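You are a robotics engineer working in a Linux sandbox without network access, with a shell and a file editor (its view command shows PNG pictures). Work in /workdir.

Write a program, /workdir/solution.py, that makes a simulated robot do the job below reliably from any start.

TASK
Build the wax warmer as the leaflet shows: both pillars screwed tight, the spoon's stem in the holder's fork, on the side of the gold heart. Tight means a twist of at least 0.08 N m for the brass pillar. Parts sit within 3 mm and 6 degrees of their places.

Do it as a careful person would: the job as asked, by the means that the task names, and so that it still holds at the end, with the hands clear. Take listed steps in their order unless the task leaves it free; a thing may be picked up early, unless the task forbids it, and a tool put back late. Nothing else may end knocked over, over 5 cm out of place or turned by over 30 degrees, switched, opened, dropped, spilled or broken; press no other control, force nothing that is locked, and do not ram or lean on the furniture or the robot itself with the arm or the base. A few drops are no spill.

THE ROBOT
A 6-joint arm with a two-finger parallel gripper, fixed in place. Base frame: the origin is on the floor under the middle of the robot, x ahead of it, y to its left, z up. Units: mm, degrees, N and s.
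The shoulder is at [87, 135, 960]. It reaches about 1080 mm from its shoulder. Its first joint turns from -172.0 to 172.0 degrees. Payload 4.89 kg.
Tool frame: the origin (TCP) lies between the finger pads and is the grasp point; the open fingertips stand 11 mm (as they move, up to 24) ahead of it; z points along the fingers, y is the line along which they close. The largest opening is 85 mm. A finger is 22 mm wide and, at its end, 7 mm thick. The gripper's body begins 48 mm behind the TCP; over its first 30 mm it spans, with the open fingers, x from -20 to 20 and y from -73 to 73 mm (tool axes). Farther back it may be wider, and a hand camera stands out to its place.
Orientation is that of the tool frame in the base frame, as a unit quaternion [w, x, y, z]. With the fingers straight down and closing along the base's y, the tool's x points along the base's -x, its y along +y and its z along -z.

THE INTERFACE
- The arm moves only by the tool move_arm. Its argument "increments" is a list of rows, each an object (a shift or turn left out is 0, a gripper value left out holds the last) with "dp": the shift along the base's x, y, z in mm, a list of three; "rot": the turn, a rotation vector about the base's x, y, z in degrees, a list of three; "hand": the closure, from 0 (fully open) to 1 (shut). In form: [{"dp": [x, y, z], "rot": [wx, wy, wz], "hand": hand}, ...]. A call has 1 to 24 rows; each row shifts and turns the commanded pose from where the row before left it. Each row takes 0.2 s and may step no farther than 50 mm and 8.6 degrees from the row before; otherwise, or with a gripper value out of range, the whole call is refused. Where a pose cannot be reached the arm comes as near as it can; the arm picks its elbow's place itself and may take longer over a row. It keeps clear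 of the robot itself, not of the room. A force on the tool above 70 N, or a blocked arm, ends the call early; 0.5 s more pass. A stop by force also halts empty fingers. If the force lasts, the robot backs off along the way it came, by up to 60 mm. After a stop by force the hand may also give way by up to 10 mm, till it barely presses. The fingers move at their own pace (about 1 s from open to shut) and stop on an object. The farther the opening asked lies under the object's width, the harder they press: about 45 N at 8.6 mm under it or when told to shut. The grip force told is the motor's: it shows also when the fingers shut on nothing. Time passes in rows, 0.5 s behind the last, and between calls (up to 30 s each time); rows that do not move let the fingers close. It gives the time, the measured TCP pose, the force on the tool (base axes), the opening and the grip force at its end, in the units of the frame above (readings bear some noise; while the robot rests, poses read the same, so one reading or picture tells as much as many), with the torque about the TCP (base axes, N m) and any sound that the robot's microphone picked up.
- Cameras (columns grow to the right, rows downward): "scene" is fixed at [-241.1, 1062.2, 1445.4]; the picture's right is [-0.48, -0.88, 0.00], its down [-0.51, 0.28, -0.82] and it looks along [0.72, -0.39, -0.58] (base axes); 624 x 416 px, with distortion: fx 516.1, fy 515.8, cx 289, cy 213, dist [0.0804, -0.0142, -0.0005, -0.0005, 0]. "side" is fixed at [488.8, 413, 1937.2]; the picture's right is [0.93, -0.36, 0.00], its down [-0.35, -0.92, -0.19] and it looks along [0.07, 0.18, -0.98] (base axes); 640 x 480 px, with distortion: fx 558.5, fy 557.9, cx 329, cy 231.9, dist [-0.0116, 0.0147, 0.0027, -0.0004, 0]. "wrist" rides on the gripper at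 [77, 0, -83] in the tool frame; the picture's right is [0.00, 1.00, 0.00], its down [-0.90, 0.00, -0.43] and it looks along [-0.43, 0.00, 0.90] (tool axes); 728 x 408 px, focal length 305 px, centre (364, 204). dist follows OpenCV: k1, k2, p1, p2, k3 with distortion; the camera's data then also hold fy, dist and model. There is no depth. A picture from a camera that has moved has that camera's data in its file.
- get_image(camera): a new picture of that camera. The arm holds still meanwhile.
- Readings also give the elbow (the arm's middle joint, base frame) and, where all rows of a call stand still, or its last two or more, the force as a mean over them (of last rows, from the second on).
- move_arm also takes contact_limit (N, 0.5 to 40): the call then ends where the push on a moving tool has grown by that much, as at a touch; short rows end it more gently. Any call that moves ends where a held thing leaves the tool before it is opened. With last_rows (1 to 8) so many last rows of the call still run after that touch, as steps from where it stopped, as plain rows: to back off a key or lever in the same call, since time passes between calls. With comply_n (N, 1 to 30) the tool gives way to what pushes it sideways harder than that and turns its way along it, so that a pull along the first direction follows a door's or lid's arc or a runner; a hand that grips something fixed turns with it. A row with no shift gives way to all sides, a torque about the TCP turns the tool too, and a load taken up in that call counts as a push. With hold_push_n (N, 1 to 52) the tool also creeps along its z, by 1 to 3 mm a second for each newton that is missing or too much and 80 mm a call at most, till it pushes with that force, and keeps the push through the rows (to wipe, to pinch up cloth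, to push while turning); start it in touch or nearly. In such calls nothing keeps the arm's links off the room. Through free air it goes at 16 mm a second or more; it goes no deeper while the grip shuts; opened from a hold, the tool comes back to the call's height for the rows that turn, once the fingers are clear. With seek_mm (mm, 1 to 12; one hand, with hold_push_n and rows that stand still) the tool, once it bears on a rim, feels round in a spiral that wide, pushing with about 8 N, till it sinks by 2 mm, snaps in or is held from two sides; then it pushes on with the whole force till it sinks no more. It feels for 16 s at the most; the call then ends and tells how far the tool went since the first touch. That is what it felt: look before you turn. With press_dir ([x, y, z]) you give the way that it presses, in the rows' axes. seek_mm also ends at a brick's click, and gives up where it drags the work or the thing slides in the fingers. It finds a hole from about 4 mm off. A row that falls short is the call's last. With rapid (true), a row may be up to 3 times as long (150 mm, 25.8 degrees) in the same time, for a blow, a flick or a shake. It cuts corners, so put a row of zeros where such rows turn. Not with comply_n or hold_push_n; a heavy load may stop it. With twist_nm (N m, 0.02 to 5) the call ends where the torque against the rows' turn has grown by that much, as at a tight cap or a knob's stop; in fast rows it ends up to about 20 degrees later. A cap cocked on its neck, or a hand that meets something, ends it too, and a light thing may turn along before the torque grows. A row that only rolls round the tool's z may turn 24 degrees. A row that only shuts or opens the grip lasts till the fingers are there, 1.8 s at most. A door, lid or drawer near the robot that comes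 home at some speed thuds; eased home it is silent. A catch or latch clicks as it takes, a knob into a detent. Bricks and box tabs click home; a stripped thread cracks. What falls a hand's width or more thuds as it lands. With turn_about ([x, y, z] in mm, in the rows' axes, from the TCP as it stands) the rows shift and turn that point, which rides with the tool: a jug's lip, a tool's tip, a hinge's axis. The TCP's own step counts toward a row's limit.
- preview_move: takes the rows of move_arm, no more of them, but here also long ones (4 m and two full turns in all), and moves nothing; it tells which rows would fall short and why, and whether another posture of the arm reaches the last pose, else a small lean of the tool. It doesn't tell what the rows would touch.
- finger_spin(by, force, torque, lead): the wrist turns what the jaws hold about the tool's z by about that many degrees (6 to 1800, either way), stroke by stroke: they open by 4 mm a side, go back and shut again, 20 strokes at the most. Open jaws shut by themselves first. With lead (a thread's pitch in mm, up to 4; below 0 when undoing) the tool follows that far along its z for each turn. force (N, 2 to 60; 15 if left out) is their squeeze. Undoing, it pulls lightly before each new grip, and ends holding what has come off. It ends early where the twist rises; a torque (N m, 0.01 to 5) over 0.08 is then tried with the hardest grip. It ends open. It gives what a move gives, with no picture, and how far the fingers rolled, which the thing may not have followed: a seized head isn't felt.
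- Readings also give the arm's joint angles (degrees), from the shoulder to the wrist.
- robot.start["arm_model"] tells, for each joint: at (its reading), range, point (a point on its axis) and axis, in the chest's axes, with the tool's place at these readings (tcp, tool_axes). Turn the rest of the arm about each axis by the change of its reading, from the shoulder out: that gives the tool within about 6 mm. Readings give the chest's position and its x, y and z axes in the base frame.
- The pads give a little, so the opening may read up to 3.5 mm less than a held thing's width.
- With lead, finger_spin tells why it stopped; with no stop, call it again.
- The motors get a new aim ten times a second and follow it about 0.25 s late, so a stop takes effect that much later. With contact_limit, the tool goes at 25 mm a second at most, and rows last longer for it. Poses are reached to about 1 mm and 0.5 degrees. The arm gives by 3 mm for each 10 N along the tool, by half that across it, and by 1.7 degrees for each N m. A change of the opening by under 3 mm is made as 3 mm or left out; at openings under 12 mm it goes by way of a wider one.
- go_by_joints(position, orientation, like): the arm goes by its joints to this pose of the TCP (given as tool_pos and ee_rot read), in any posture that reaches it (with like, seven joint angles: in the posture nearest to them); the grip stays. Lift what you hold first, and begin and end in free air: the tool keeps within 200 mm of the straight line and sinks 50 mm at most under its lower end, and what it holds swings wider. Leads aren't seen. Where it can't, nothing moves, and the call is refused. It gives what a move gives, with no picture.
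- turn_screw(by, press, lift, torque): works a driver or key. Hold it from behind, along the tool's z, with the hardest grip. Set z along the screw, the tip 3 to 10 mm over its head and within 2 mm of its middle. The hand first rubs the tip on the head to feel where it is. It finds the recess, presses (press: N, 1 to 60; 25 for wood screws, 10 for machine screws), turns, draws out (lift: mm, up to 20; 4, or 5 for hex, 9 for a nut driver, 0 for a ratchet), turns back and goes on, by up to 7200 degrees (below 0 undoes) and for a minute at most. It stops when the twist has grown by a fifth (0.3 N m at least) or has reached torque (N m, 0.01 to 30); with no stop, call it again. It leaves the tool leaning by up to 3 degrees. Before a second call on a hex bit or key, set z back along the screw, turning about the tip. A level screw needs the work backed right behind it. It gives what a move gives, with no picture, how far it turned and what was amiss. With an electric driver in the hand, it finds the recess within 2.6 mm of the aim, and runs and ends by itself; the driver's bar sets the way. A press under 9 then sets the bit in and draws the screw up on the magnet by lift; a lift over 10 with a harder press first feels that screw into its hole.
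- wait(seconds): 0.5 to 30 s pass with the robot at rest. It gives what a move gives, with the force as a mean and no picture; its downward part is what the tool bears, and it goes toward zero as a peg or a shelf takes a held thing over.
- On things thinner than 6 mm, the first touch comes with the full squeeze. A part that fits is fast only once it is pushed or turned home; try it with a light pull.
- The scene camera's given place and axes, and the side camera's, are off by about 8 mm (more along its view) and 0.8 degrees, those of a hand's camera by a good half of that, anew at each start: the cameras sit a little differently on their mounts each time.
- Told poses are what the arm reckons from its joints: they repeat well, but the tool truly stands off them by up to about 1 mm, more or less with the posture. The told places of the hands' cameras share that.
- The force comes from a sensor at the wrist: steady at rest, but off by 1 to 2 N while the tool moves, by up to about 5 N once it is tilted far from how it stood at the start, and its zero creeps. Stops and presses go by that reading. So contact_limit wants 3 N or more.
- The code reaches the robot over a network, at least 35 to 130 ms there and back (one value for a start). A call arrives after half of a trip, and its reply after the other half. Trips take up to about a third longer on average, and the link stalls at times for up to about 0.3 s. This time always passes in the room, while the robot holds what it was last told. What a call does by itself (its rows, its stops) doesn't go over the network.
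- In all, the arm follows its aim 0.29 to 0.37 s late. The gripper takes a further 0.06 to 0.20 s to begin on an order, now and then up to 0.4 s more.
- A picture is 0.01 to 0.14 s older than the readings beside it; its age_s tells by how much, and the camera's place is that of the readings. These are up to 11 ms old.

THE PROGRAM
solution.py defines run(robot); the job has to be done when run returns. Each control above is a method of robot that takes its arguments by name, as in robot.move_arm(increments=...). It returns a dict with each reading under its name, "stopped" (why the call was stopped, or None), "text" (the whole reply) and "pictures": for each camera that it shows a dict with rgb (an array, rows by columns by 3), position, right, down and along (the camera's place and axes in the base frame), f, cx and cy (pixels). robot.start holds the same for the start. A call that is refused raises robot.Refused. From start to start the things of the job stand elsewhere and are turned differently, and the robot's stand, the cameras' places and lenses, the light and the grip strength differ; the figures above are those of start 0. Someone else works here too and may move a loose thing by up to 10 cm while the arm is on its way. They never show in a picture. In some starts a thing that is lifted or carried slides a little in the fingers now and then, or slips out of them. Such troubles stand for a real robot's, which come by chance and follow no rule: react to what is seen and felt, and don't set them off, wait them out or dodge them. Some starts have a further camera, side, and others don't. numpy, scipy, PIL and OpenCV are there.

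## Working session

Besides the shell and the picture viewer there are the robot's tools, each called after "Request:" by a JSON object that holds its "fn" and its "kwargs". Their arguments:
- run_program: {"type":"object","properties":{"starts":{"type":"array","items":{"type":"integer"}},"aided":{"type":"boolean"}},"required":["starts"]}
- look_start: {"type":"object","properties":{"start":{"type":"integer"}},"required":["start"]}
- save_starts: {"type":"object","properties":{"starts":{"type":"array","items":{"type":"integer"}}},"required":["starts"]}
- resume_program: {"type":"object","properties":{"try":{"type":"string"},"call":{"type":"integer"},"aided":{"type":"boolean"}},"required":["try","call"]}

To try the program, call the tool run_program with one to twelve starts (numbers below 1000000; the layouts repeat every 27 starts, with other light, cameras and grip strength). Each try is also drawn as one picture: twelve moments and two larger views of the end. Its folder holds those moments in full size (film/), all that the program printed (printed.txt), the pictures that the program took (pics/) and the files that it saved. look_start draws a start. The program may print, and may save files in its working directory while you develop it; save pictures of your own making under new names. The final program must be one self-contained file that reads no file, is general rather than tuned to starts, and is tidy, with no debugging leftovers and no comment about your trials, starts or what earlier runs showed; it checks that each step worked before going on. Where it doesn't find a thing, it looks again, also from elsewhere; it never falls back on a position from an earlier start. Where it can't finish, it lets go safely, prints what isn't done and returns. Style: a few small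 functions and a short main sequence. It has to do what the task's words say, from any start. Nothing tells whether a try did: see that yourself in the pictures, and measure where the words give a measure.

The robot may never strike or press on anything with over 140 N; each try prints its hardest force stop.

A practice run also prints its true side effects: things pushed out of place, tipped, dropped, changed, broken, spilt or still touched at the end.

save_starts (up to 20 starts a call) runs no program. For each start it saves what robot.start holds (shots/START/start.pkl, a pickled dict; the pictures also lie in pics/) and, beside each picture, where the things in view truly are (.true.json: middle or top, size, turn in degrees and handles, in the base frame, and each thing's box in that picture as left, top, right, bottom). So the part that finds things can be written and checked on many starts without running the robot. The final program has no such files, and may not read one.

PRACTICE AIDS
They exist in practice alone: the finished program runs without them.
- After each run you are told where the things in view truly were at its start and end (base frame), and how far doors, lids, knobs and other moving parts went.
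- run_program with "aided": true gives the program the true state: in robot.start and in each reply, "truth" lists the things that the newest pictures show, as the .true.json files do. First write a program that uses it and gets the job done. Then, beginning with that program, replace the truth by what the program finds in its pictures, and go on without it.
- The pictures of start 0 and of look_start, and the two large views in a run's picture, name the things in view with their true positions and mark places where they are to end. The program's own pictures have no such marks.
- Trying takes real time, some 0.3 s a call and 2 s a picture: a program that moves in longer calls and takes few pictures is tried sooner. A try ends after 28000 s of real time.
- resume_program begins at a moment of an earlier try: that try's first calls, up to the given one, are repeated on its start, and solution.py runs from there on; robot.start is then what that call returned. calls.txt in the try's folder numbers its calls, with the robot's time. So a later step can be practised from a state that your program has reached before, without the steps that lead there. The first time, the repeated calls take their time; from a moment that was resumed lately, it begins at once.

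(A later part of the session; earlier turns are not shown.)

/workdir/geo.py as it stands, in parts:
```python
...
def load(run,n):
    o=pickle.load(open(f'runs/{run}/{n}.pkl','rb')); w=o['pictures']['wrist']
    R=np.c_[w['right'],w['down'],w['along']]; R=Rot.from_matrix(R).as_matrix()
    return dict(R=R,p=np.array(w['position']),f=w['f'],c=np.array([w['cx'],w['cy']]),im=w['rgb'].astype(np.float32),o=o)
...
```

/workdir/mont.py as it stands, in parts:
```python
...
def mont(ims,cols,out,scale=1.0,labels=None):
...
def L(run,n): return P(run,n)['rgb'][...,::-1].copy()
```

```bash
cd /workdir; cat geo.py; echo -----; cat mont.py; echo ------; sed -n '/^CAM/,$p' solution.py; ls runs; cat g4.py
```

```text
"""offline: measure dimensions by edge fitting"""
import numpy as np, cv2, pickle
from scipy.optimize import least_squares
from scipy.spatial.transform import Rotation as Rot
from scipy.ndimage import map_coordinates, gaussian_filter1d
from lib_explore import *
np.set_printoptions(precision=2,suppress=True,linewidth=160)
def load(run,n):
    o=pickle.load(open(f'runs/{run}/{n}.pkl','rb')); w=o['pictures']['wrist']
    R=np.c_[w['right'],w['down'],w['along']]; R=Rot.from_matrix(R).as_matrix()
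    return dict(R=R,p=np.array(w['position']),f=w['f'],c=np.array([w['cx'],w['cy']]),im=w['rgb'].astype(np.float32),o=o)
def cam(v,he): return v['R']@Rot.from_rotvec(he[3:],degrees=True).as_matrix(), v['p']+v['R']@he[:3]
def proj(v,he,X):
    R,p=cam(v,he); c=(X-p)@R; return c[...,:2]/c[...,2:]*v['f']+v['c']
def place(q,X): return X@Rot.from_rotvec(q[3:],degrees=True).as_matrix().T+q[:3]
def circ(r,z,x=0,y=0,n=32):
    a=np.arange(n)*2*np.pi/n; return np.c_[x+r*np.cos(a),y+r*np.sin(a),np.full(n,z)]
def lathe(prof,x=0,y=0): return [np.r_[circ(*a,x,y),circ(*b,x,y)] for a,b in zip(prof,prof[1:])]
def prism(P,z0,z1): P=np.array(P,float); return np.r_[np.c_[P,np.full(len(P),z0)],np.c_[P,np.full(len(P),z1)]]
def box(x0,x1,y0,y1,z0,z1): return prism([(x0,y0),(x1,y0),(x1,y1),(x0,y1)],z0,z1)
def tube(r0,r1,z0,z1,x=0,y=0,n=24):
    a=circ(r0,0,x,y,n)[:,:2];b=circ(r1,0,x,y,n)[:,:2]
    return [prism([a[i],b[i],b[(i+1)%n],a[(i+1)%n]],z0,z1) for i in range(n)]
def outline(v,he,pieces,step=3):
    uv=[proj(v,he,p) for p in pieces]; off=np.cumsum([0]+[len(p) for p in pieces]); U=np.concatenate(uv)
    S=4; m=np.zeros((408*S,728*S),np.uint8); I=[];J=[];T=[]
    for k,u in enumerate(uv):
        h=cv2.convexHull(u.astype(np.float32),returnPoints=False)[:,0]
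        cv2.fillConvexPoly(m,np.round(u[h]*S*16).astype(np.int32),1,shift=4)
        for i,j in zip(h,np.roll(h,-1)):
            n=max(1,int(round(np.linalg.norm(u[i]-u[j])/step)))
            for t in (np.arange(n)+.5)/n: I.append(i+off[k]);J.append(j+off[k]);T.append(t)
    I,J,T=map(np.array,(I,J,T)); P=U[I]+(U[J]-U[I])*T[:,None]; d=U[J]-U[I]; d/=np.linalg.norm(d,axis=1)[:,None]+1e-9
    N=np.c_[d[:,1],-d[:,0]]
    ok=(P[:,0]>8)&(P[:,0]<720)&(P[:,1]>8)&(P[:,1]<400)
    fing=np.zeros((408,728),np.uint8)
    cv2.fillPoly(fing,[np.array([(225,255),(268,255),(268,310),(215,408),(0,408),(0,365),(130,340)]),np.array([(475,255),(520,255),(610,340),(728,365),(728,408),(530,408),(475,310)])],1)
    for s in (0.7,2):
        Q=np.clip(np.round((P+s*N)*S).astype(int),0,[728*S-1,408*S-1]); ok&=m[Q[:,1],Q[:,0]]==0
    ok&=fing[Q[:,1]//S,Q[:,0]//S]==0
    return I[ok],J[ok],T[ok],P[ok],N[ok]
def feat(im,kind):
    r,g,b=im[...,0],im[...,1],im[...,2]
    if kind=='dark': return -np.minimum(r,110)
    if kind=='bright': return np.minimum(r,130)
    if kind=='brass': return (g-b)/(g+b+30)*150
    if kind=='red': return (r-g)/(r+g+30)*150
    if kind=='white': return b
    if kind=='any': return None
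def search(v,kind,P,N,w):
    s=np.arange(-w-2,w+2.01,.25); Q=P[:,None]+s[None,:,None]*N[:,None]
    F=feat(v['im'],kind)
    if F is None:
        g=np.sqrt(sum(gaussian_filter1d(map_coordinates(v['im'][...,c],[Q[...,1],Q[...,0]],order=1),3,axis=1,order=1)**2 for c in range(3)))*4
    else: g=-gaussian_filter1d(map_coordinates(F,[Q[...,1],Q[...,0]],order=1),3,axis=1,order=1)*4
    k=np.argmax(g*np.exp(-.5*(s/w)**2*.5),axis=1)
    return s[k],g[np.arange(len(k)),k]
def fit(views,model,dims,free,q,he,fit_he=False,ws=(10,8,6,4,3,2,2),qprior=None,shift=True):
    """model(dims)->list of (kind,pieces)"""
    dims=dict(dims); q=np.array(q,float); he=np.array(he,float); sh=np.zeros((len(views),3))
    for w in ws:
        C=[]
        for a,v in enumerate(views):
            for g,(kind,pieces) in enumerate(model(dims)):
                I,J,T,P,N=outline(v,he,[place(q,p)+sh[a] for p in pieces])
                if len(I)==0: continue
                s,m=search(v,kind,P,N,w); k=m>(1.5 if kind=='any' else 3)
                C.append((a,g,I[k],J[k],T[k],(P+s[:,None]*N)[k],N[k]))
        q0=q.copy()
        def unpack(x):
            d=dict(dims); d.update(zip(free,x[12:12+len(free)])); return x[:6],x[6:12],d,x[12+len(free):].reshape(-1,3)
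        x0=np.r_[q,he,[dims[k] for k in free],sh.ravel()]
        def res(x):
            q_,he_,d,s_=unpack(x); V=[place(q_,np.concatenate(p)) for _,p in model(d)]; r=[]
            for a,g,I,J,T,P,N in C:
                X=V[g][I]+(V[g][J]-V[g][I])*T[:,None]+s_[a]; r.append(((proj(views[a],he_,X)-P)*N).sum(1))
            r.append((he_-he)*(0.01 if fit_he else 100)); r.append((x-x0)*0.05); r.append(s_.ravel()*(1.0 if shift else 30))
            if qprior is not None: r.append(qprior(q_))
            return np.concatenate(r)
        sol=least_squares(res,x0,loss='soft_l1',f_scale=0.4,max_nfev=15); q,he,dims,sh=unpack(sol.x)
    print('q',q,'he',he,'med',np.median(np.abs(sol.fun)).round(2)); print({k:round(float(dims[k]),2) for k in free}); print('shifts',sh.round(2).tolist())
    return q,he,dims,sh
def overlay(views,model,dims,q,he,sh,out,S=4,cols=3,pad=15):
    from mont import mont
    ims=[]
    for a,v in enumerate(views):
        im=cv2.resize(v['im'][...,::-1].astype(np.uint8),None,fx=S,fy=S,interpolation=cv2.INTER_CUBIC); A=[]
        for kind,pieces in model(dims):
            P=outline(v,he,[place(q,p)+sh[a] for p in pieces])[3]; A.append(P)
            for u in P: cv2.circle(im,tuple(np.round((u+.5)*S-.5).astype(int)),1,(255,255,0),-1)
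        A=np.concatenate(A); lo=np.maximum((A.min(0)-pad)*S,0).astype(int); hi=((A.max(0)+pad)*S).astype(int)
        ims.append(im[lo[1]:hi[1],lo[0]:hi[0]])
    mont(ims,cols,out)
-----
import sys,cv2,numpy as np
def mont(ims,cols,out,scale=1.0,labels=None):
    ims=[cv2.resize(i,None,fx=scale,fy=scale,interpolation=cv2.INTER_CUBIC if scale>1 else cv2.INTER_AREA) for i in ims]
    h=max(i.shape[0] for i in ims);w=max(i.shape[1] for i in ims)
    rows=(len(ims)+cols-1)//cols
    M=np.zeros((rows*h,cols*w,3),np.uint8)
    for k,i in enumerate(ims):
        r,c=divmod(k,cols); M[r*h:r*h+i.shape[0],c*w:c*w+i.shape[1]]=i
        if labels: cv2.putText(M,str(labels[k]),(c*w+4,r*h+18),0,0.6,(0,255,0),2)
    cv2.imwrite(out,M)
import pickle
def P(run,n): return pickle.load(open(f'runs/{run}/{n}.pkl','rb'))['pictures']['wrist']
def L(run,n): return P(run,n)['rgb'][...,::-1].copy()
------
CAM=frame([77,0,-84],[-0.431,0,0.902],Y)
def view(a,B,target,dist,yaw,pitch,side=0,up=8):
    c=[]
    for dp in (0,8,16,24):
        T=B.copy(); T[:3,3]=target
        T=T@turn(Z,90+yaw)@turn(Y,25.5-pitch-dp)@DOWN@CAM; T[:3,3]=target
        c.append(T@turn(X,up)@pose([side,0,-dist])@turn(X,-up)@inv(CAM))
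    ok=a.kin.inverse(c)[1]
    if not ok.any(): print('no view'); return False
    a.follow(a.route(a.aim,c[int(np.argmax(ok))])); a.settle(); return True
def run(robot):
    a=Arm(robot)
    B=pose([600,570,775],-45*Z)
    view(a,B,spot(B),350,0,25); o=pic(a,'first')
    B=pose(tr(o,'iron warmer base')[0][0]+3*Z,-45*Z)
    T={}
    for k,x in enumerate((-230,0,230)):
        view(a,B,spot(B,[x,0,-16]),380,0,25); o=pic(a,f'survey{k}')
        for t in o['truth']:
            if t['name'] in('tea light','brass pillar','brass spoon holder','copper melting spoon'): T[(t['name'],tuple(t['centre']))]=t
    for k,(yaw,pitch) in enumerate([(-100,25),(-45,48),(0,15),(45,48),(100,25)]):
        if view(a,B,spot(B),200,yaw,pitch,up=4): pic(a,f'cal{k}')
    view(a,B,spot(B),250,0,25)
    for n,(name,c) in enumerate(sorted(T,key=lambda k:spot(inv(B),k[1])[0])):
        for k,s in enumerate((-60,60)):
            if view(a,B,np.array(c),195,0,25,s): pic(a,f'{name.split()[-1]}{n}_{k}')
003_start2
004_start2
005_start2
006_start2
007_start2
008_start2
009_start2
010_start2
011_start20
012_start0
012_start1
012_start10
012_start11
012_start12
012_start13
012_start15
012_start16
012_start3
012_start5
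012_start7
012_start9
from geo import *
from mont import mont
ims=[]
for k in range(4):
    o,pc=pickle.load(open(f'runs/006_start2/h{k}.pkl','rb')); c=pc['pictures']['scene']; R=quat2R(o['ee_rot']); p=np.array(o['tool_pos'])
    S=3; u=np.arange(-115,115,1/S); z=np.arange(-190,45,1/S); U,Z=np.meshgrid(u,z)
    X=np.stack([U,0*U,Z] if k==0 else [0*U,U,Z],-1)@R.T+p
    C=(X-c['position'])@np.c_[c['right'],c['down'],c['along']]; xy=C[...,:2]/C[...,2:]; r2=(xy**2).sum(-1,keepdims=True); xy=xy*(1+c['dist'][0]*r2+c['dist'][1]*r2*r2)
    im=cv2.remap(c['rgb'][...,::-1].copy(),(xy[...,0]*c['f']+c['cx']).astype('f4'),(xy[...,1]*c['fy']+c['cy']).astype('f4'),cv2.INTER_CUBIC)
    im=(255*(im/255.)**0.6).astype(np.uint8); g=im.copy()
    for a in range(-100,101,20): cv2.line(g,((a+115)*S,0),((a+115)*S,999),(0,255,0),1); cv2.putText(im,str(a),((a+115)*S,12),0,.4,(0,0,255))
    for a in range(-180,41,20): cv2.line(g,(0,(a+190)*S),(999,(a+190)*S),(0,255,0),1); cv2.putText(im,str(a),(0,(a+190)*S),0,.4,(0,0,255))
    ims.append(cv2.addWeighted(im,.75,g,.25,0))
mont(ims,2,'v/a.png')
```

```bash
cd /workdir; python3 -c "
from mont import *
r='012_start0'
mont([L(r,n) for n in ['first','survey0','survey1','survey2']],2,'v/a.png')
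r='011_start20'
mont([L(r,n) for n in ['first','survey0','survey1','survey2']],2,'v/b.png')
"; ls runs/012_start0
```

```text
cal0.pkl
cal1.pkl
cal2.pkl
cal3.pkl
cal4.pkl
calls.txt
film
film.png
first.pkl
holder3_0.pkl
holder3_1.pkl
light0_0.pkl
light0_1.pkl
pics
pillar1_0.pkl
pillar1_1.pkl
pillar2_0.pkl
pillar2_1.pkl
printed.txt
solution.py
spoon4_0.pkl
spoon4_1.pkl
survey0.pkl
survey1.pkl
survey2.pkl
```

View /workdir/v/a.png

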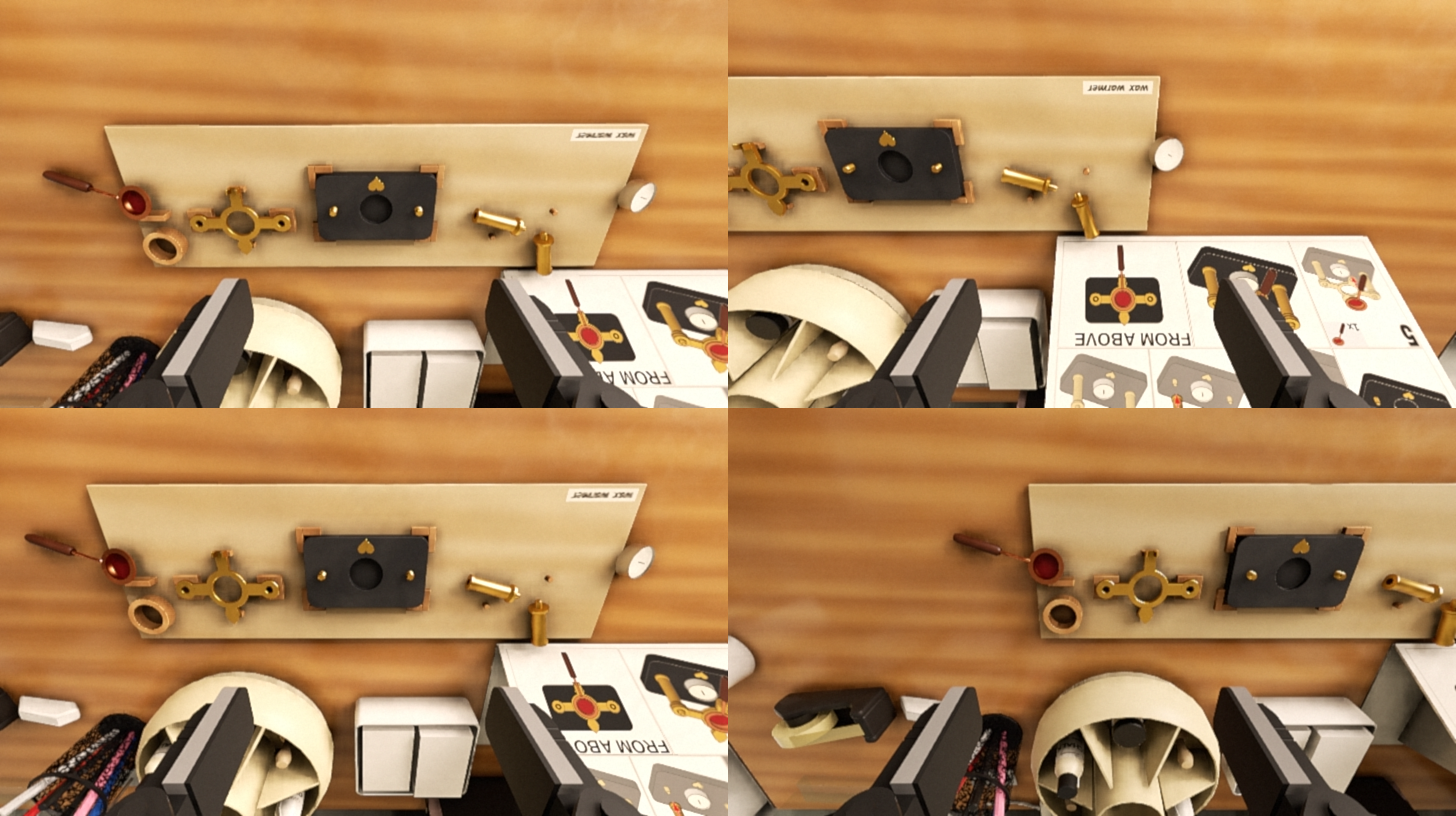

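View /workdir/v/b.png

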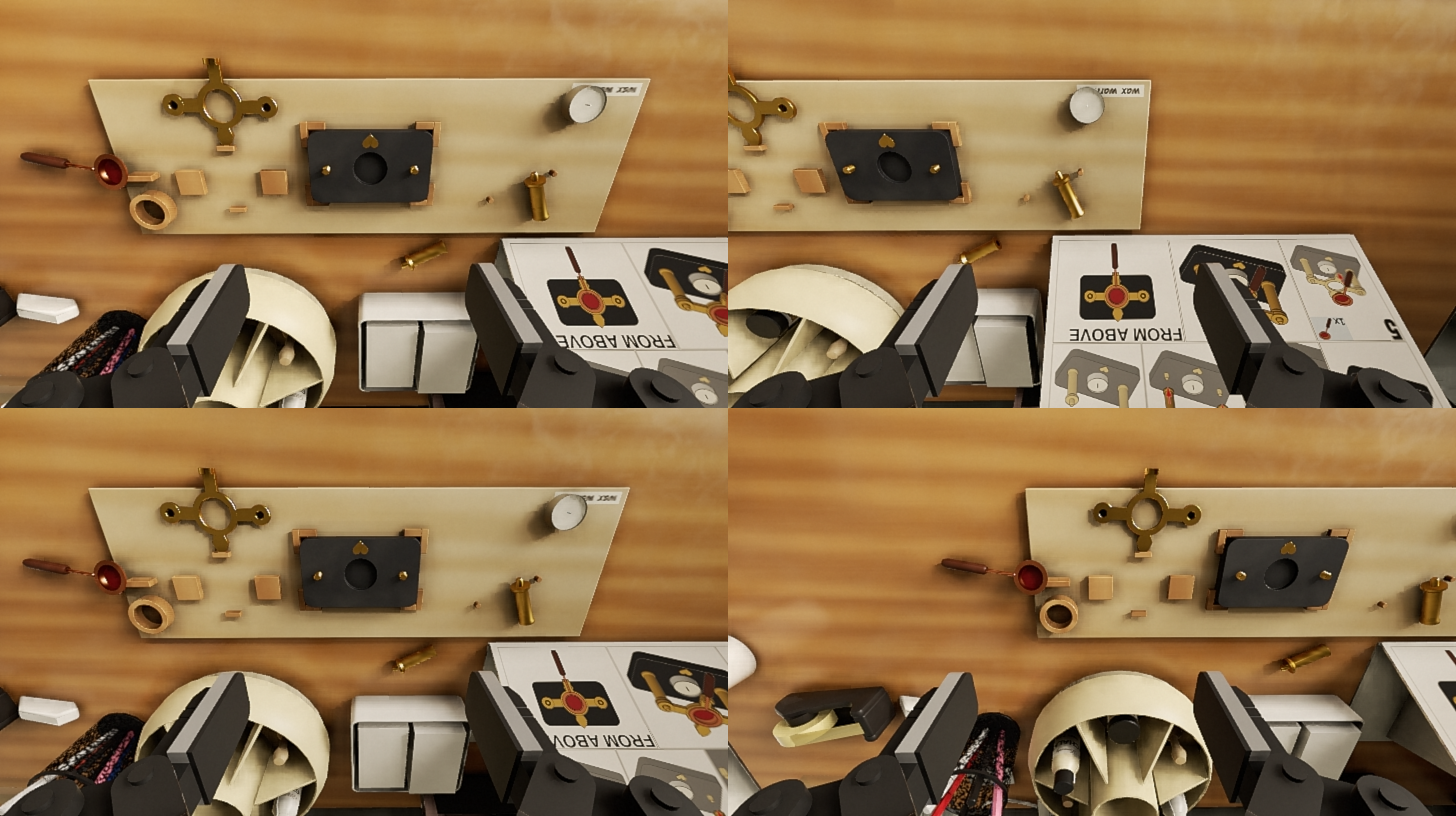

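Request:
{"fn": "run_program", "kwargs": {"starts": [4,6,8,14,17,18,19,21,22,23,24,25], "aided": true}}

```text
start 4: the program ran to its end; ended at 70 s after 59 calls; force stops 0; side effects: none; picture: runs/013_start4/film.png
truly, at the start (base frame, mm): tea light middle [345.0, 694.0, 767.0], turned 131.0 degrees; brass spoon holder middle [691.0, 444.0, 773.0], turned -45.0 degrees; copper melting spoon middle [759.0, 366.0, 773.0], turned -45.0 degrees; brass pillar middle [570.0, 687.0, 766.0], turned 17.0 degrees; brass pillar middle [325.0, 608.0, 760.0], turned -136.0 degrees; iron warmer base middle [562.0, 548.0, 772.0], turned -45.0 degrees; wax warmer board middle [562.0, 548.0, 762.0], turned -45.0 degrees
truly, at the end (base frame, mm): tea light middle [345.0, 694.0, 767.0], turned 131.0 degrees; brass spoon holder middle [691.0, 444.0, 773.0], turned -45.0 degrees; copper melting spoon middle [759.0, 366.0, 773.0], turned -45.0 degrees; brass pillar middle [570.0, 687.0, 766.0], turned 17.0 degrees; brass pillar middle [325.0, 608.0, 760.0], turned -136.0 degrees; glitter jar middle [829.0, 553.0, 806.0], turned -45.0 degrees; paint bottle middle [914.0, 531.0, 828.0], turned -45.0 degrees; iron warmer base middle [562.0, 548.0, 772.0], turned -45.0 degrees; wax warmer board middle [562.0, 548.0, 762.0], turned -45.0 degrees; ink dauber middle [806.0, 638.0, 809.0], turned -45.0 degrees; tool carousel turntable middle [891.0, 616.0, 800.0], turned to -0.0 degrees (shut 0.0, open 360.0); tool carousel middle [891.0, 616.0, 757.0], turned -45.0 degrees; gel pen middle [1001.0, 461.0, 826.0], turned -46.0 degrees; gel pen middle [1004.0, 486.0, 826.0], turned -46.0 degrees; gel pen middle [1032.0, 442.0, 826.0], turned -44.0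 degrees; ink dauber middle [976.0, 593.0, 809.0], turned -45.0 degrees
truly, parts that move: tool carousel turntable turns from 0 (shut) to 360 (open) degrees: -0 at the start, -0 to -0 on the way, -0 at the end; desk middle drawer slides from 0 (shut) to 330 (open) mm: 0 at the start, 0 to 0 on the way, 0 at the end; desk top left drawer slides from 0 (shut) to 330 (open) mm: 0 at the start, 0 to 0 on the way, 0 at the end

start 6: the program ran to its end; ended at 74 s after 59 calls; force stops 0; side effects: none; picture: runs/013_start6/film.png
truly, at the start (base frame, mm): tea light middle [679.0, 470.0, 767.0], turned 84.0 degrees; brass spoon holder middle [762.0, 515.0, 773.0], turned -45.0 degrees; copper melting spoon middle [855.0, 418.0, 762.0], turned 117.0 degrees; brass pillar middle [517.0, 755.0, 769.0], turned 29.0 degrees; brass pillar middle [550.0, 600.0, 769.0], turned 36.0 degrees
truly, at the end (base frame, mm): tea light middle [679.0, 470.0, 767.0], turned 84.0 degrees; brass spoon holder middle [762.0, 515.0, 773.0], turned -45.0 degrees; copper melting spoon middle [855.0, 418.0, 762.0], turned 117.0 degrees; brass pillar middle [517.0, 755.0, 769.0], turned 29.0 degrees; brass pillar middle [550.0, 600.0, 769.0], turned 36.0 degrees; glitter jar middle [899.0, 624.0, 806.0], turned -45.0 degrees; paint bottle middle [984.0, 601.0, 828.0], turned -45.0 degrees; ink dauber middle [876.0, 709.0, 809.0], turned -45.0 degrees; gel pen middle [1072.0, 532.0, 826.0], turned -46.0 degrees; wax warmer board middle [633.0, 619.0, 762.0], turned -45.0 degrees; tool carousel turntable middle [961.0, 686.0, 800.0], turned to -0.0 degrees (shut 0.0, open 360.0); iron warmer base middle [633.0, 619.0, 772.0], turned -45.0 degrees; gel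 pen middle [1075.0, 557.0, 826.0], turned -46.0 degrees; tool carousel middle [961.0, 686.0, 757.0], turned -45.0 degrees; gel pen middle [1103.0, 513.0, 826.0], turned -44.0 degrees; gel pen middle [1096.0, 570.0, 826.0], turned -44.0 degrees
truly, parts that move: tool carousel turntable turns from 0 (shut) to 360 (open) degrees: -0 at the start, -0 to -0 on the way, -0 at the end

start 8: the program ran to its end; ended at 65 s after 59 calls; force stops 0; side effects: none; picture: runs/013_start8/film.png
truly, at the start (base frame, mm): tea light middle [425.0, 808.0, 767.0], turned 172.0 degrees; brass spoon holder middle [762.0, 515.0, 773.0], turned -45.0 degrees; copper melting spoon middle [840.0, 387.0, 762.0], turned 70.0 degrees; brass pillar middle [531.0, 666.0, 769.0], turned 75.0 degrees; brass pillar middle [529.0, 776.0, 769.0], turned 69.0 degrees
truly, at the end (base frame, mm): tea light middle [425.0, 808.0, 767.0], turned 172.0 degrees; brass spoon holder middle [762.0, 515.0, 773.0], turned -45.0 degrees; copper melting spoon middle [840.0, 387.0, 762.0], turned 70.0 degrees; brass pillar middle [531.0, 666.0, 769.0], turned 75.0 degrees; brass pillar middle [529.0, 776.0, 769.0], turned 69.0 degrees; glitter jar middle [899.0, 624.0, 806.0], turned -45.0 degrees; paint bottle middle [984.0, 601.0, 828.0], turned -45.0 degrees; wax warmer board middle [633.0, 619.0, 762.0], turned -45.0 degrees; iron warmer base middle [633.0, 619.0, 772.0], turned -45.0 degrees; gel pen middle [1072.0, 532.0, 826.0], turned -46.0 degrees; ink dauber middle [876.0, 709.0, 809.0], turned -45.0 degrees; gel pen middle [1075.0, 557.0, 826.0], turned -46.0 degrees; tool carousel turntable middle [961.0, 686.0, 800.0], turned to -0.0 degrees (shut 0.0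, open 360.0); gel pen middle [1103.0, 513.0, 826.0], turned -44.0 degrees; tool carousel middle [961.0, 686.0, 757.0], turned -45.0 degrees; pen cup middle [1099.0, 541.0, 805.0], turned -45.0 degrees
truly, parts that move: tool carousel turntable turns from 0 (shut) to 360 (open) degrees: -0 at the start, -0 to -0 on the way, -0 at the end; desk top right drawer slides from 0 (shut) to 330 (open) mm: 0 at the start, 0 to 0 on the way, 0 at the end

start 14: the program ran to its end; ended at 71 s after 59 calls; force stops 0; side effects: none; picture: runs/013_start14/film.png
truly, at the start (base frame, mm): tea light middle [488.0, 767.0, 767.0], turned 140.0 degrees; brass spoon holder middle [691.0, 585.0, 773.0], turned -45.0 degrees; copper melting spoon middle [764.0, 454.0, 761.0], turned -88.0 degrees; brass pillar middle [378.0, 788.0, 769.0], turned -115.0 degrees; brass pillar middle [518.0, 810.0, 769.0], turned -15.0 degrees
truly, at the end (base frame, mm): tea light middle [488.0, 767.0, 767.0], turned 140.0 degrees; brass spoon holder middle [691.0, 585.0, 773.0], turned -45.0 degrees; copper melting spoon middle [764.0, 454.0, 761.0], turned -88.0 degrees; brass pillar middle [378.0, 788.0, 769.0], turned -115.0 degrees; brass pillar middle [518.0, 810.0, 769.0], turned -15.0 degrees; glitter jar middle [829.0, 694.0, 806.0], turned -45.0 degrees; paint bottle middle [914.0, 672.0, 828.0], turned -45.0 degrees; wax warmer board middle [562.0, 689.0, 762.0], turned -45.0 degrees; iron warmer base middle [562.0, 689.0, 772.0], turned -45.0 degrees; gel pen middle [1001.0, 602.0, 826.0], turned -46.0 degrees; ink dauber middle [806.0, 779.0, 809.0], turned -45.0 degrees; gel pen middle [1004.0, 627.0, 826.0], turned -46.0 degrees; tool carousel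 turntable middle [891.0, 757.0, 800.0], turned to -0.0 degrees (shut 0.0, open 360.0); gel pen middle [1032.0, 583.0, 826.0], turned -44.0 degrees; tool carousel middle [891.0, 757.0, 757.0], turned -45.0 degrees; pen cup middle [1029.0, 612.0, 805.0], turned -45.0 degrees
truly, parts that move: desk middle drawer slides from 0 (shut) to 330 (open) mm: 0 at the start, 0 to 0 on the way, 0 at the end; tool carousel turntable turns from 0 (shut) to 360 (open) degrees: -0 at the start, -0 to -0 on the way, -0 at the end; desk top left drawer slides from 0 (shut) to 330 (open) mm: 0 at the start, 0 to 0 on the way, 0 at the end; desk top right drawer slides from 0 (shut) to 330 (open) mm: 0 at the start, 0 to 0 on the way, 0 at the end

start 17: the program ran to its end; ended at 73 s after 59 calls; force stops 0; side effects: none; picture: runs/013_start17/film.png
truly, at the start (base frame, mm): tea light middle [461.0, 528.0, 767.0], turned 2.0 degrees; brass spoon holder middle [681.0, 473.0, 773.0], turned 128.0 degrees; copper melting spoon middle [802.0, 343.0, 757.0], turned 29.0 degrees; brass pillar middle [327.0, 686.0, 769.0], turned 166.0 degrees; brass pillar middle [419.0, 660.0, 769.0], turned 164.0 degrees
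truly, at the end (base frame, mm): tea light middle [461.0, 528.0, 767.0], turned 2.0 degrees; brass spoon holder middle [681.0, 473.0, 773.0], turned 128.0 degrees; copper melting spoon middle [802.0, 343.0, 757.0], turned 29.0 degrees; brass pillar middle [327.0, 686.0, 769.0], turned 166.0 degrees; brass pillar middle [419.0, 660.0, 769.0], turned 164.0 degrees; glitter jar middle [793.0, 589.0, 806.0], turned -45.0 degrees; paint bottle middle [878.0, 566.0, 828.0], turned -45.0 degrees; gel pen middle [966.0, 496.0, 826.0], turned -46.0 degrees; gel pen middle [969.0, 521.0, 826.0], turned -46.0 degrees; gel pen middle [997.0, 477.0, 826.0], turned -44.0 degrees; pen cup middle [993.0, 506.0, 805.0], turned -45.0 degrees; gel pen middle [990.0, 535.0, 826.0], turned -44.0 degrees; tape runner middle [1017.0, 398.0, 766.0], turned 35.0 degrees; gel pen middle [1018.0, 491.0, 826.0], turned -46.0 degrees; tool carousel turntable middle [855.0, 651.0, 800.0], turned to -0.0 degrees (shut 0.0, open 360.0); gel pen middle [1021.0, 516.0, 826.0], turned -46.0 degrees
truly, parts that move: tool carousel turntable turns from 0 (shut) to 360 (open) degrees: -0 at the start, -0 to -0 on the way, -0 at the end; desk middle drawer slides from 0 (shut) to 330 (open) mm: 0 at the start, 0 to 0 on the way, 0 at the end; desk top left drawer slides from 0 (shut) to 330 (open) mm: 0 at the start, 0 to 0 on the way, 0 at the end; desk top right drawer slides from 0 (shut) to 330 (open) mm: 0 at the start, 0 to 0 on the way, 0 at the end

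start 18: the program ran to its end; ended at 69 s after 59 calls; force stops 0; side effects: none; picture: runs/013_start18/film.png
truly, at the start (base frame, mm): tea light middle [607.0, 518.0, 767.0], turned -110.0 degrees; brass spoon holder middle [721.0, 464.0, 771.0], turned 43.0 degrees; copper melting spoon middle [897.0, 439.0, 759.0], turned 124.0 degrees; brass pillar middle [492.0, 718.0, 769.0], turned 29.0 degrees; brass pillar middle [501.0, 659.0, 769.0], turned -50.0 degrees
truly, at the end (base frame, mm): tea light middle [607.0, 518.0, 767.0], turned -110.0 degrees; brass spoon holder middle [721.0, 464.0, 771.0], turned 43.0 degrees; copper melting spoon middle [897.0, 439.0, 759.0], turned 124.0 degrees; brass pillar middle [492.0, 718.0, 769.0], turned 29.0 degrees; brass pillar middle [501.0, 659.0, 769.0], turned -50.0 degrees; glitter jar middle [899.0, 624.0, 806.0], turned -45.0 degrees; paint bottle middle [984.0, 601.0, 828.0], turned -45.0 degrees; gel pen middle [1072.0, 531.0, 826.0], turned -46.0 degrees; gel pen middle [1075.0, 556.0, 826.0], turned -46.0 degrees; ink dauber middle [877.0, 709.0, 809.0], turned -45.0 degrees; tool carousel turntable middle [962.0, 686.0, 800.0], turned to -0.0 degrees (shut 0.0, open 360.0); gel pen middle [1103.0, 512.0, 826.0], turned -44.0 degrees; tool carousel middle [962.0, 686.0, 757.0], turned -45.0 degrees; gel pen middle [1096.0, 570.0, 826.0], turned -44.0 degrees; pen cup middle [1100.0, 541.0, 805.0], turned -45.0 degrees; ink dauber middle [1047.0, 663.0, 809.0], turned -45.0 degrees
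truly, parts that move: desk middle drawer slides from 0 (shut) to 330 (open) mm: 0 at the start, 0 to 0 on the way, 0 at the end; tool carousel turntable turns from 0 (shut) to 360 (open) degrees: -0 at the start, -0 to -0 on the way, -0 at the end; desk top left drawer slides from 0 (shut) to 330 (open) mm: 0 at the start, 0 to 0 on the way, 0 at the end

start 19: the program ran to its end; ended at 70 s after 59 calls; force stops 0; side effects: none; picture: runs/013_start19/film.png
truly, at the start (base frame, mm): tea light middle [470.0, 583.0, 767.0], turned -87.0 degrees; brass spoon holder middle [727.0, 479.0, 773.0], turned -45.0 degrees; copper melting spoon middle [888.0, 388.0, 757.0], turned 132.0 degrees; brass pillar middle [452.0, 716.0, 769.0], turned -127.0 degrees; brass pillar middle [488.0, 675.0, 769.0], turned -177.0 degrees
truly, at the end (base frame, mm): tea light middle [470.0, 583.0, 767.0], turned -87.0 degrees; brass spoon holder middle [727.0, 479.0, 773.0], turned -45.0 degrees; copper melting spoon middle [888.0, 388.0, 757.0], turned 132.0 degrees; brass pillar middle [452.0, 716.0, 769.0], turned -127.0 degrees; brass pillar middle [488.0, 675.0, 769.0], turned -177.0 degrees; glitter jar middle [864.0, 588.0, 806.0], turned -45.0 degrees; paint bottle middle [949.0, 566.0, 828.0], turned -45.0 degrees; gel pen middle [1037.0, 496.0, 826.0], turned -46.0 degrees; gel pen middle [1040.0, 521.0, 826.0], turned -46.0 degrees; gel pen middle [1067.0, 477.0, 826.0], turned -44.0 degrees; pen cup middle [1064.0, 506.0, 805.0], turned -45.0 degrees; gel pen middle [1061.0, 534.0, 826.0], turned -44.0 degrees; tool carousel turntable middle [926.0, 651.0, 800.0], turned to -0.0 degrees (shut 0.0, open 360.0); ink dauber middle [841.0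, 673.0, 809.0], turned -45.0 degrees; gel pen middle [1089.0, 490.0, 826.0], turned -46.0 degrees; tool carousel middle [926.0, 651.0, 757.0], turned -45.0 degrees
truly, parts that move: desk middle drawer slides from 0 (shut) to 330 (open) mm: 0 at the start, 0 to 0 on the way, 0 at the end; tool carousel turntable turns from 0 (shut) to 360 (open) degrees: -0 at the start, -0 to -0 on the way, -0 at the end; desk top left drawer slides from 0 (shut) to 330 (open) mm: 0 at the start, 0 to 0 on the way, 0 at the end

start 21: the program ran to its end; ended at 74 s after 59 calls; force stops 0; side effects: none; picture: runs/013_start21/film.png
truly, at the start (base frame, mm): tea light middle [782.0, 451.0, 767.0], turned -77.0 degrees; brass spoon holder middle [698.0, 388.0, 771.0], turned -45.0 degrees; copper melting spoon middle [818.0, 316.0, 763.0], turned 103.0 degrees; brass pillar middle [540.0, 429.0, 766.0], turned -84.0 degrees; brass pillar middle [605.0, 646.0, 766.0], turned 97.0 degrees
truly, at the end (base frame, mm): tea light middle [782.0, 451.0, 767.0], turned -77.0 degrees; brass spoon holder middle [698.0, 388.0, 771.0], turned -45.0 degrees; copper melting spoon middle [818.0, 316.0, 763.0], turned 103.0 degrees; brass pillar middle [540.0, 429.0, 766.0], turned -84.0 degrees; brass pillar middle [605.0, 646.0, 766.0], turned 97.0 degrees; glitter jar middle [864.0, 518.0, 806.0], turned -45.0 degrees; paint bottle middle [949.0, 495.0, 828.0], turned -45.0 degrees; ink dauber middle [841.0, 603.0, 809.0], turned -45.0 degrees; wax warmer board middle [598.0, 513.0, 762.0], turned -45.0 degrees; gel pen middle [1037.0, 425.0, 826.0], turned -46.0 degrees; iron warmer base middle [598.0, 513.0, 772.0], turned -45.0 degrees; tool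 carousel turntable middle [926.0, 580.0, 800.0], turned to -0.0 degrees (shut 0.0, open 360.0); gel pen middle [1040.0, 450.0, 826.0], turned -46.0 degrees; tool carousel middle [926.0, 580.0, 757.0], turned -45.0 degrees; gel pen middle [1067.0, 406.0, 826.0], turned -44.0 degrees; gel pen middle [1061.0, 464.0, 826.0], turned -44.0 degrees
truly, parts that move: tool carousel turntable turns from 0 (shut) to 360 (open) degrees: -0 at the start, -0 to -0 on the way, -0 at the end

start 22: the program ran to its end; ended at 73 s after 59 calls; force stops 0; side effects: none; picture: runs/013_start22/film.png
truly, at the start (base frame, mm): tea light middle [470.0, 569.0, 767.0], turned 146.0 degrees; brass spoon holder middle [762.0, 373.0, 773.0], turned -45.0 degrees; copper melting spoon middle [829.0, 229.0, 761.0], turned -125.0 degrees; brass pillar middle [447.0, 668.0, 769.0], turned -29.0 degrees; brass pillar middle [651.0, 582.0, 769.0], turned -31.0 degrees
truly, at the end (base frame, mm): tea light middle [470.0, 569.0, 767.0], turned 146.0 degrees; brass spoon holder middle [762.0, 373.0, 773.0], turned -45.0 degrees; copper melting spoon middle [829.0, 229.0, 761.0], turned -125.0 degrees; brass pillar middle [447.0, 668.0, 769.0], turned -29.0 degrees; brass pillar middle [651.0, 582.0, 769.0], turned -31.0 degrees; glitter jar middle [899.0, 482.0, 806.0], turned -45.0 degrees; paint bottle middle [984.0, 459.0, 828.0], turned -45.0 degrees; wax warmer board middle [633.0, 477.0, 762.0], turned -45.0 degrees; iron warmer base middle [633.0, 477.0, 772.0], turned -45.0 degrees; gel pen middle [1072.0, 390.0, 826.0], turned -46.0 degrees; ink dauber middle [877.0, 567.0, 809.0], turned -45.0 degrees; gel pen middle [1075.0, 415.0, 826.0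], turned -46.0 degrees; tool carousel turntable middle [962.0, 544.0, 800.0], turned to -0.0 degrees (shut 0.0, open 360.0); gel pen middle [1103.0, 371.0, 826.0], turned -44.0 degrees; tool carousel middle [962.0, 544.0, 757.0], turned -45.0 degrees; pen cup middle [1100.0, 400.0, 805.0], turned -45.0 degrees
truly, parts that move: tool carousel turntable turns from 0 (shut) to 360 (open) degrees: -0 at the start, -0 to -0 on the way, -0 at the end; desk top left drawer slides from 0 (shut) to 330 (open) mm: 0 at the start, 0 to 0 on the way, 0 at the end

start 23: the program ran to its end; ended at 70 s after 59 calls; force stops 0; side effects: none; picture: runs/013_start23/film.png
truly, at the start (base frame, mm): tea light middle [648.0, 750.0, 764.0], turned -116.0 degrees; brass spoon holder middle [708.0, 528.0, 773.0], turned 179.0 degrees; copper melting spoon middle [804.0, 397.0, 762.0], turned 85.0 degrees; brass pillar middle [484.0, 603.0, 760.0], turned -115.0 degrees; brass pillar middle [561.0, 758.0, 769.0], turned 179.0 degrees; iron warmer base middle [598.0, 654.0, 772.0], turned -45.0 degrees
truly, at the end (base frame, mm): tea light middle [648.0, 750.0, 764.0], turned -116.0 degrees; brass spoon holder middle [708.0, 528.0, 773.0], turned 179.0 degrees; copper melting spoon middle [804.0, 397.0, 762.0], turned 85.0 degrees; brass pillar middle [484.0, 603.0, 760.0], turned -115.0 degrees; brass pillar middle [561.0, 758.0, 769.0], turned 179.0 degrees; glitter jar middle [864.0, 659.0, 806.0], turned -45.0 degrees; paint bottle middle [949.0, 636.0, 828.0], turned -45.0 degrees; wax warmer board middle [598.0, 654.0, 762.0], turned -45.0 degrees; gel pen middle [1037.0, 567.0, 826.0], turned -46.0 degrees; iron warmer base middle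 [598.0, 654.0, 772.0], turned -45.0 degrees; gel pen middle [1040.0, 592.0, 826.0], turned -46.0 degrees; ink dauber middle [841.0, 744.0, 809.0], turned -45.0 degrees; gel pen middle [1067.0, 548.0, 826.0], turned -44.0 degrees; tool carousel turntable middle [926.0, 721.0, 800.0], turned to -0.0 degrees (shut 0.0, open 360.0); pen cup middle [1064.0, 576.0, 805.0], turned -45.0 degrees; tape runner middle [1088.0, 469.0, 766.0], turned 35.0 degrees
truly, parts that move: desk middle drawer slides from 0 (shut) to 330 (open) mm: 0 at the start, 0 to 0 on the way, 0 at the end; tool carousel turntable turns from 0 (shut) to 360 (open) degrees: -0 at the start, -0 to -0 on the way, -0 at the end

start 24: the program ran to its end; ended at 75 s after 59 calls; force stops 0; side effects: none; picture: runs/013_start24/film.png
truly, at the start (base frame, mm): tea light middle [687.0, 680.0, 767.0], turned 40.0 degrees; brass spoon holder middle [727.0, 550.0, 773.0], turned -45.0 degrees; copper melting spoon middle [707.0, 422.0, 764.0], turned 22.0 degrees; brass pillar middle [391.0, 825.0, 769.0], turned 67.0 degrees; brass pillar middle [562.0, 478.0, 760.0], turned 72.0 degrees
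truly, at the end (base frame, mm): tea light middle [687.0, 680.0, 767.0], turned 40.0 degrees; brass spoon holder middle [727.0, 550.0, 773.0], turned -45.0 degrees; copper melting spoon middle [707.0, 422.0, 764.0], turned 22.0 degrees; brass pillar middle [391.0, 825.0, 769.0], turned 67.0 degrees; brass pillar middle [562.0, 478.0, 760.0], turned 72.0 degrees; iron warmer base middle [598.0, 654.0, 772.0], turned -45.0 degrees; wax warmer board middle [598.0, 654.0, 762.0], turned -45.0 degrees; glitter jar middle [864.0, 659.0, 806.0], turned -45.0 degrees; paint bottle middle [949.0, 636.0, 828.0], turned -45.0 degrees; ink dauber middle [841.0, 744.0, 809.0], turned -45.0 degrees; tool carousel turntable middle [926.0, 721.0, 800.0], turned to -0.0 degrees (shut 0.0, open 360.0); tool carousel middle [926.0, 721.0, 757.0], turned -45.0 degrees; gel pen middle [1037.0, 567.0, 826.0], turned -46.0 degrees; gel pen middle [1040.0, 592.0, 826.0], turned -46.0 degrees; gel pen middle [1067.0, 548.0, 826.0], turned -44.0 degrees; paint bottle middle [904.0, 806.0, 828.0], turned -45.0 degrees
truly, parts that move: tool carousel turntable turns from 0 (shut) to 360 (open) degrees: -0 at the start, -0 to -0 on the way, -0 at the end; desk top right drawer slides from 0 (shut) to 330 (open) mm: 0 at the start, 0 to 0 on the way, 0 at the end

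start 25: the program ran to its end; ended at 80 s after 59 calls; force stops 0; side effects: none; picture: runs/013_start25/film.png
truly, at the start (base frame, mm): tea light middle [453.0, 488.0, 767.0], turned -49.0 degrees; brass spoon holder middle [709.0, 319.0, 773.0], turned -131.0 degrees; copper melting spoon middle [806.0, 213.0, 759.0], turned 135.0 degrees; brass pillar middle [524.0, 396.0, 769.0], turned 148.0 degrees; brass pillar middle [372.0, 616.0, 769.0], turned -146.0 degrees; iron warmer base middle [598.0, 442.0, 772.0], turned -45.0 degrees; wax warmer board middle [598.0, 442.0, 762.0], turned -45.0 degrees; glitter jar middle [864.0, 447.0, 806.0], turned -45.0 degrees; ink dauber middle [841.0, 532.0, 809.0], turned -45.0 degrees
truly, at the end (base frame, mm): tea light middle [453.0, 488.0, 767.0], turned -49.0 degrees; brass spoon holder middle [709.0, 319.0, 773.0], turned -131.0 degrees; copper melting spoon middle [806.0, 213.0, 759.0], turned 135.0 degrees; brass pillar middle [524.0, 396.0, 769.0], turned 148.0 degrees; brass pillar middle [372.0, 616.0, 769.0], turned -146.0 degrees; glitter jar middle [864.0, 447.0, 806.0], turned -45.0 degrees; paint bottle middle [949.0, 424.0, 828.0], turned -45.0 degrees; wax warmer board middle [598.0, 442.0, 762.0], turned -45.0 degrees; iron warmer base middle [598.0, 442.0, 772.0], turned -45.0 degrees; gel pen middle [1037.0, 355.0, 826.0], turned -46.0 degrees; ink dauber middle [841.0, 532.0, 809.0], turned -45.0 degrees; gel pen middle [1040.0, 380.0, 826.0], turned -46.0 degrees; tool carousel turntable middle [926.0, 509.0, 800.0], turned to -0.0 degrees (shut 0.0, open 360.0); gel pen middle [1067.0, 335.0, 826.0], turned -44.0 degrees; tool carousel middle [926.0, 509.0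, 757.0], turned -45.0 degrees; pen cup middle [1064.0, 364.0, 805.0], turned -45.0 degrees
truly, parts that move: tool carousel turntable turns from 0 (shut) to 360 (open) degrees: -0 at the start, -0 to -0 on the way, -0 at the end; desk top right drawer slides from 0 (shut) to 330 (open) mm: 0 at the start, 0 to 0 on the way, 0 at the end
```

```bash
cd /workdir; cat > crop.py <<'E'
import glob,pickle,sys,numpy as np,cv2
from mont import *
RUNS=sorted(glob.glob('runs/01[123]_start*'),key=lambda r:int(r.split('start')[1]))
kind=sys.argv[1]; h=int(sys.argv[2]); sc=float(sys.argv[3]); cols=int(sys.argv[4])
ims=[];lab=[]
for r in RUNS:
    for f in sorted(glob.glob(f'{r}/{kind}?_0.pkl'))[:1]:
        o=pickle.load(open(f,'rb')); w=o['pictures']['wrist']
        R=np.c_[w['right'],w['down'],w['along']]
        c=[(np.array(t['centre'])-w['position'])@R for t in o['truth'] if t['name'].endswith(kind)]
        if not c: continue
        c=min(c,key=np.linalg.norm); u=(c[:2]/c[2]*w['f']+[w['cx'],w['cy']])
        ims.append(cv2.getRectSubPix(w['rgb'][...,::-1].copy(),(2*h,2*h),tuple(np.round(u)+.5))); lab.append(r.split('start')[1])
mont(ims,cols,f'v/{kind}.png',sc,lab)
E
python3 crop.py light 48 2 7; python3 crop.py pillar 62 1.6 7
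```

```text
(no output)
```

View /workdir/v/light.png

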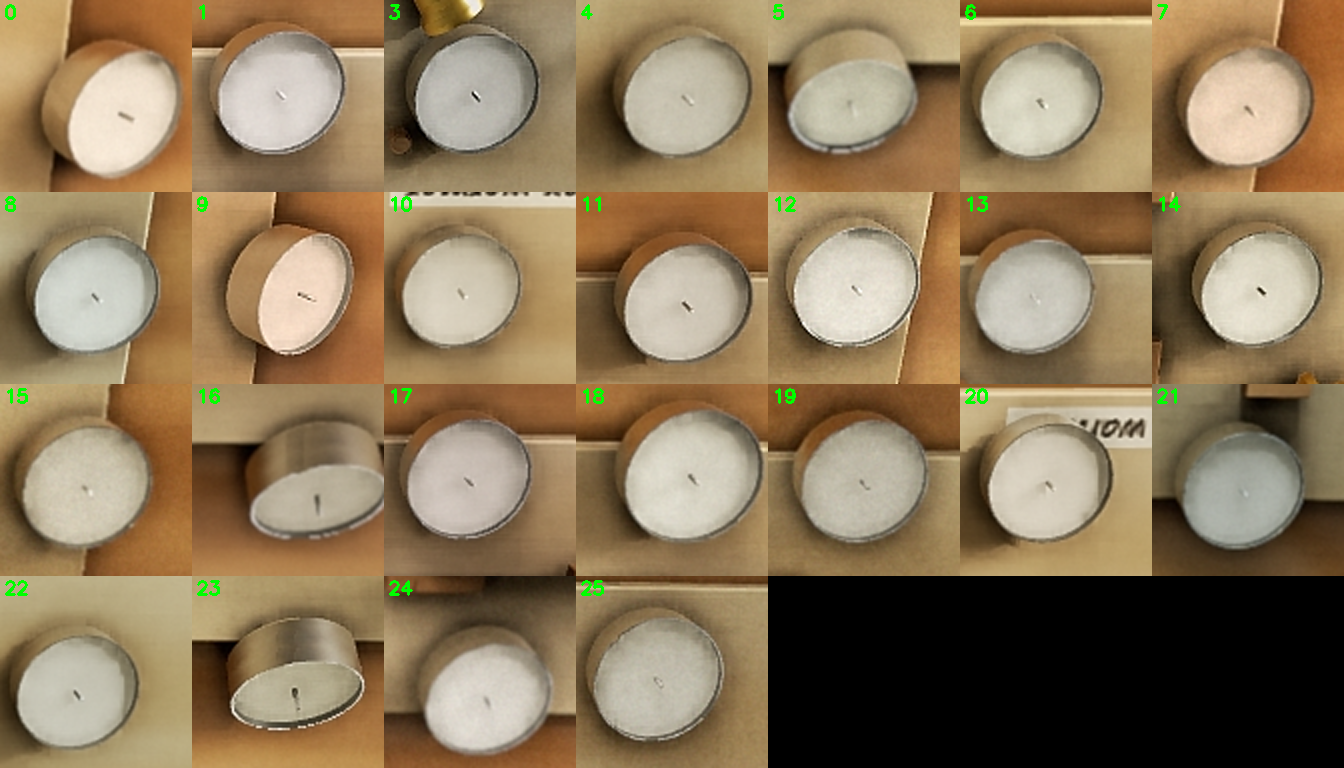

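View /workdir/v/pillar.png

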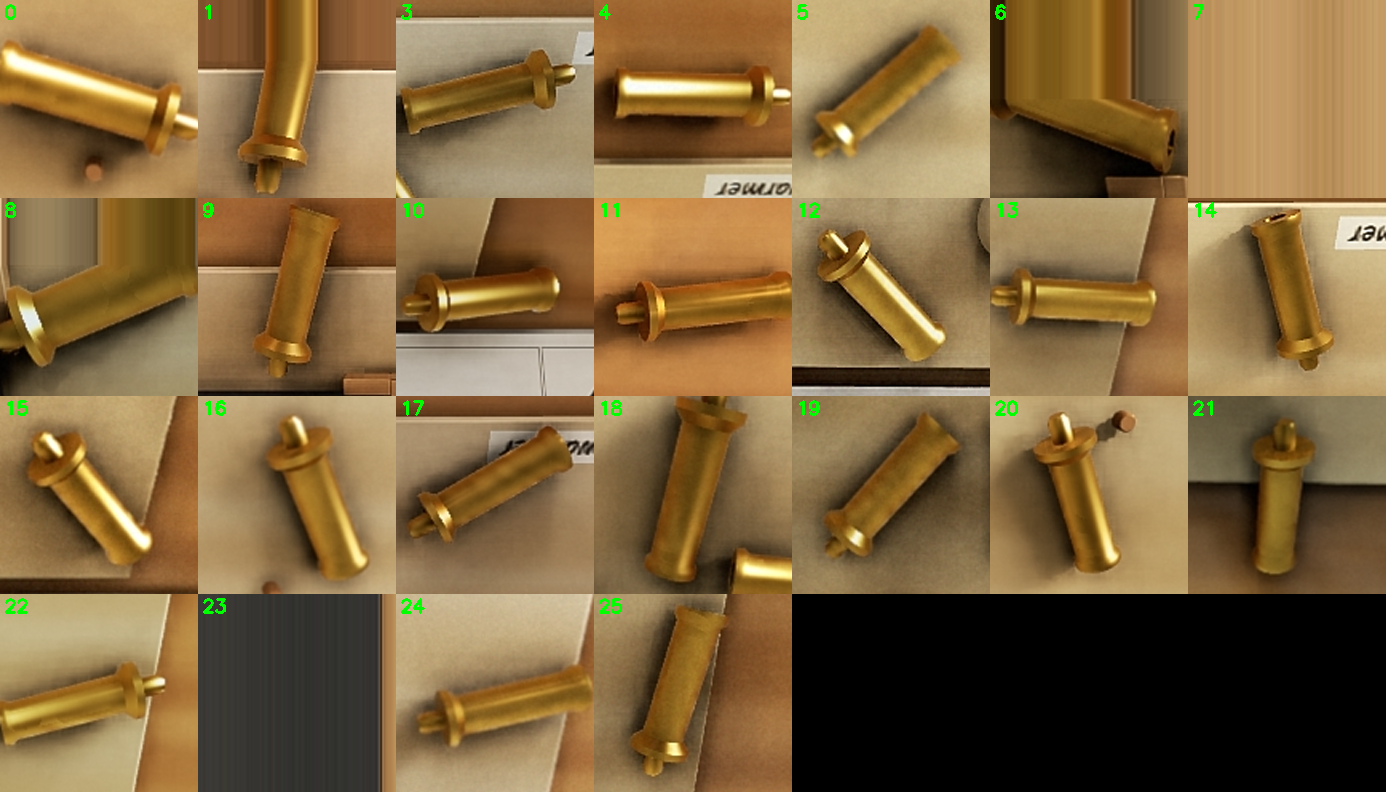

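```bash
cd /workdir; python3 crop.py holder 108 0.92 7; python3 crop.py spoon 115 0.86 7
```

```text
(no output)
```

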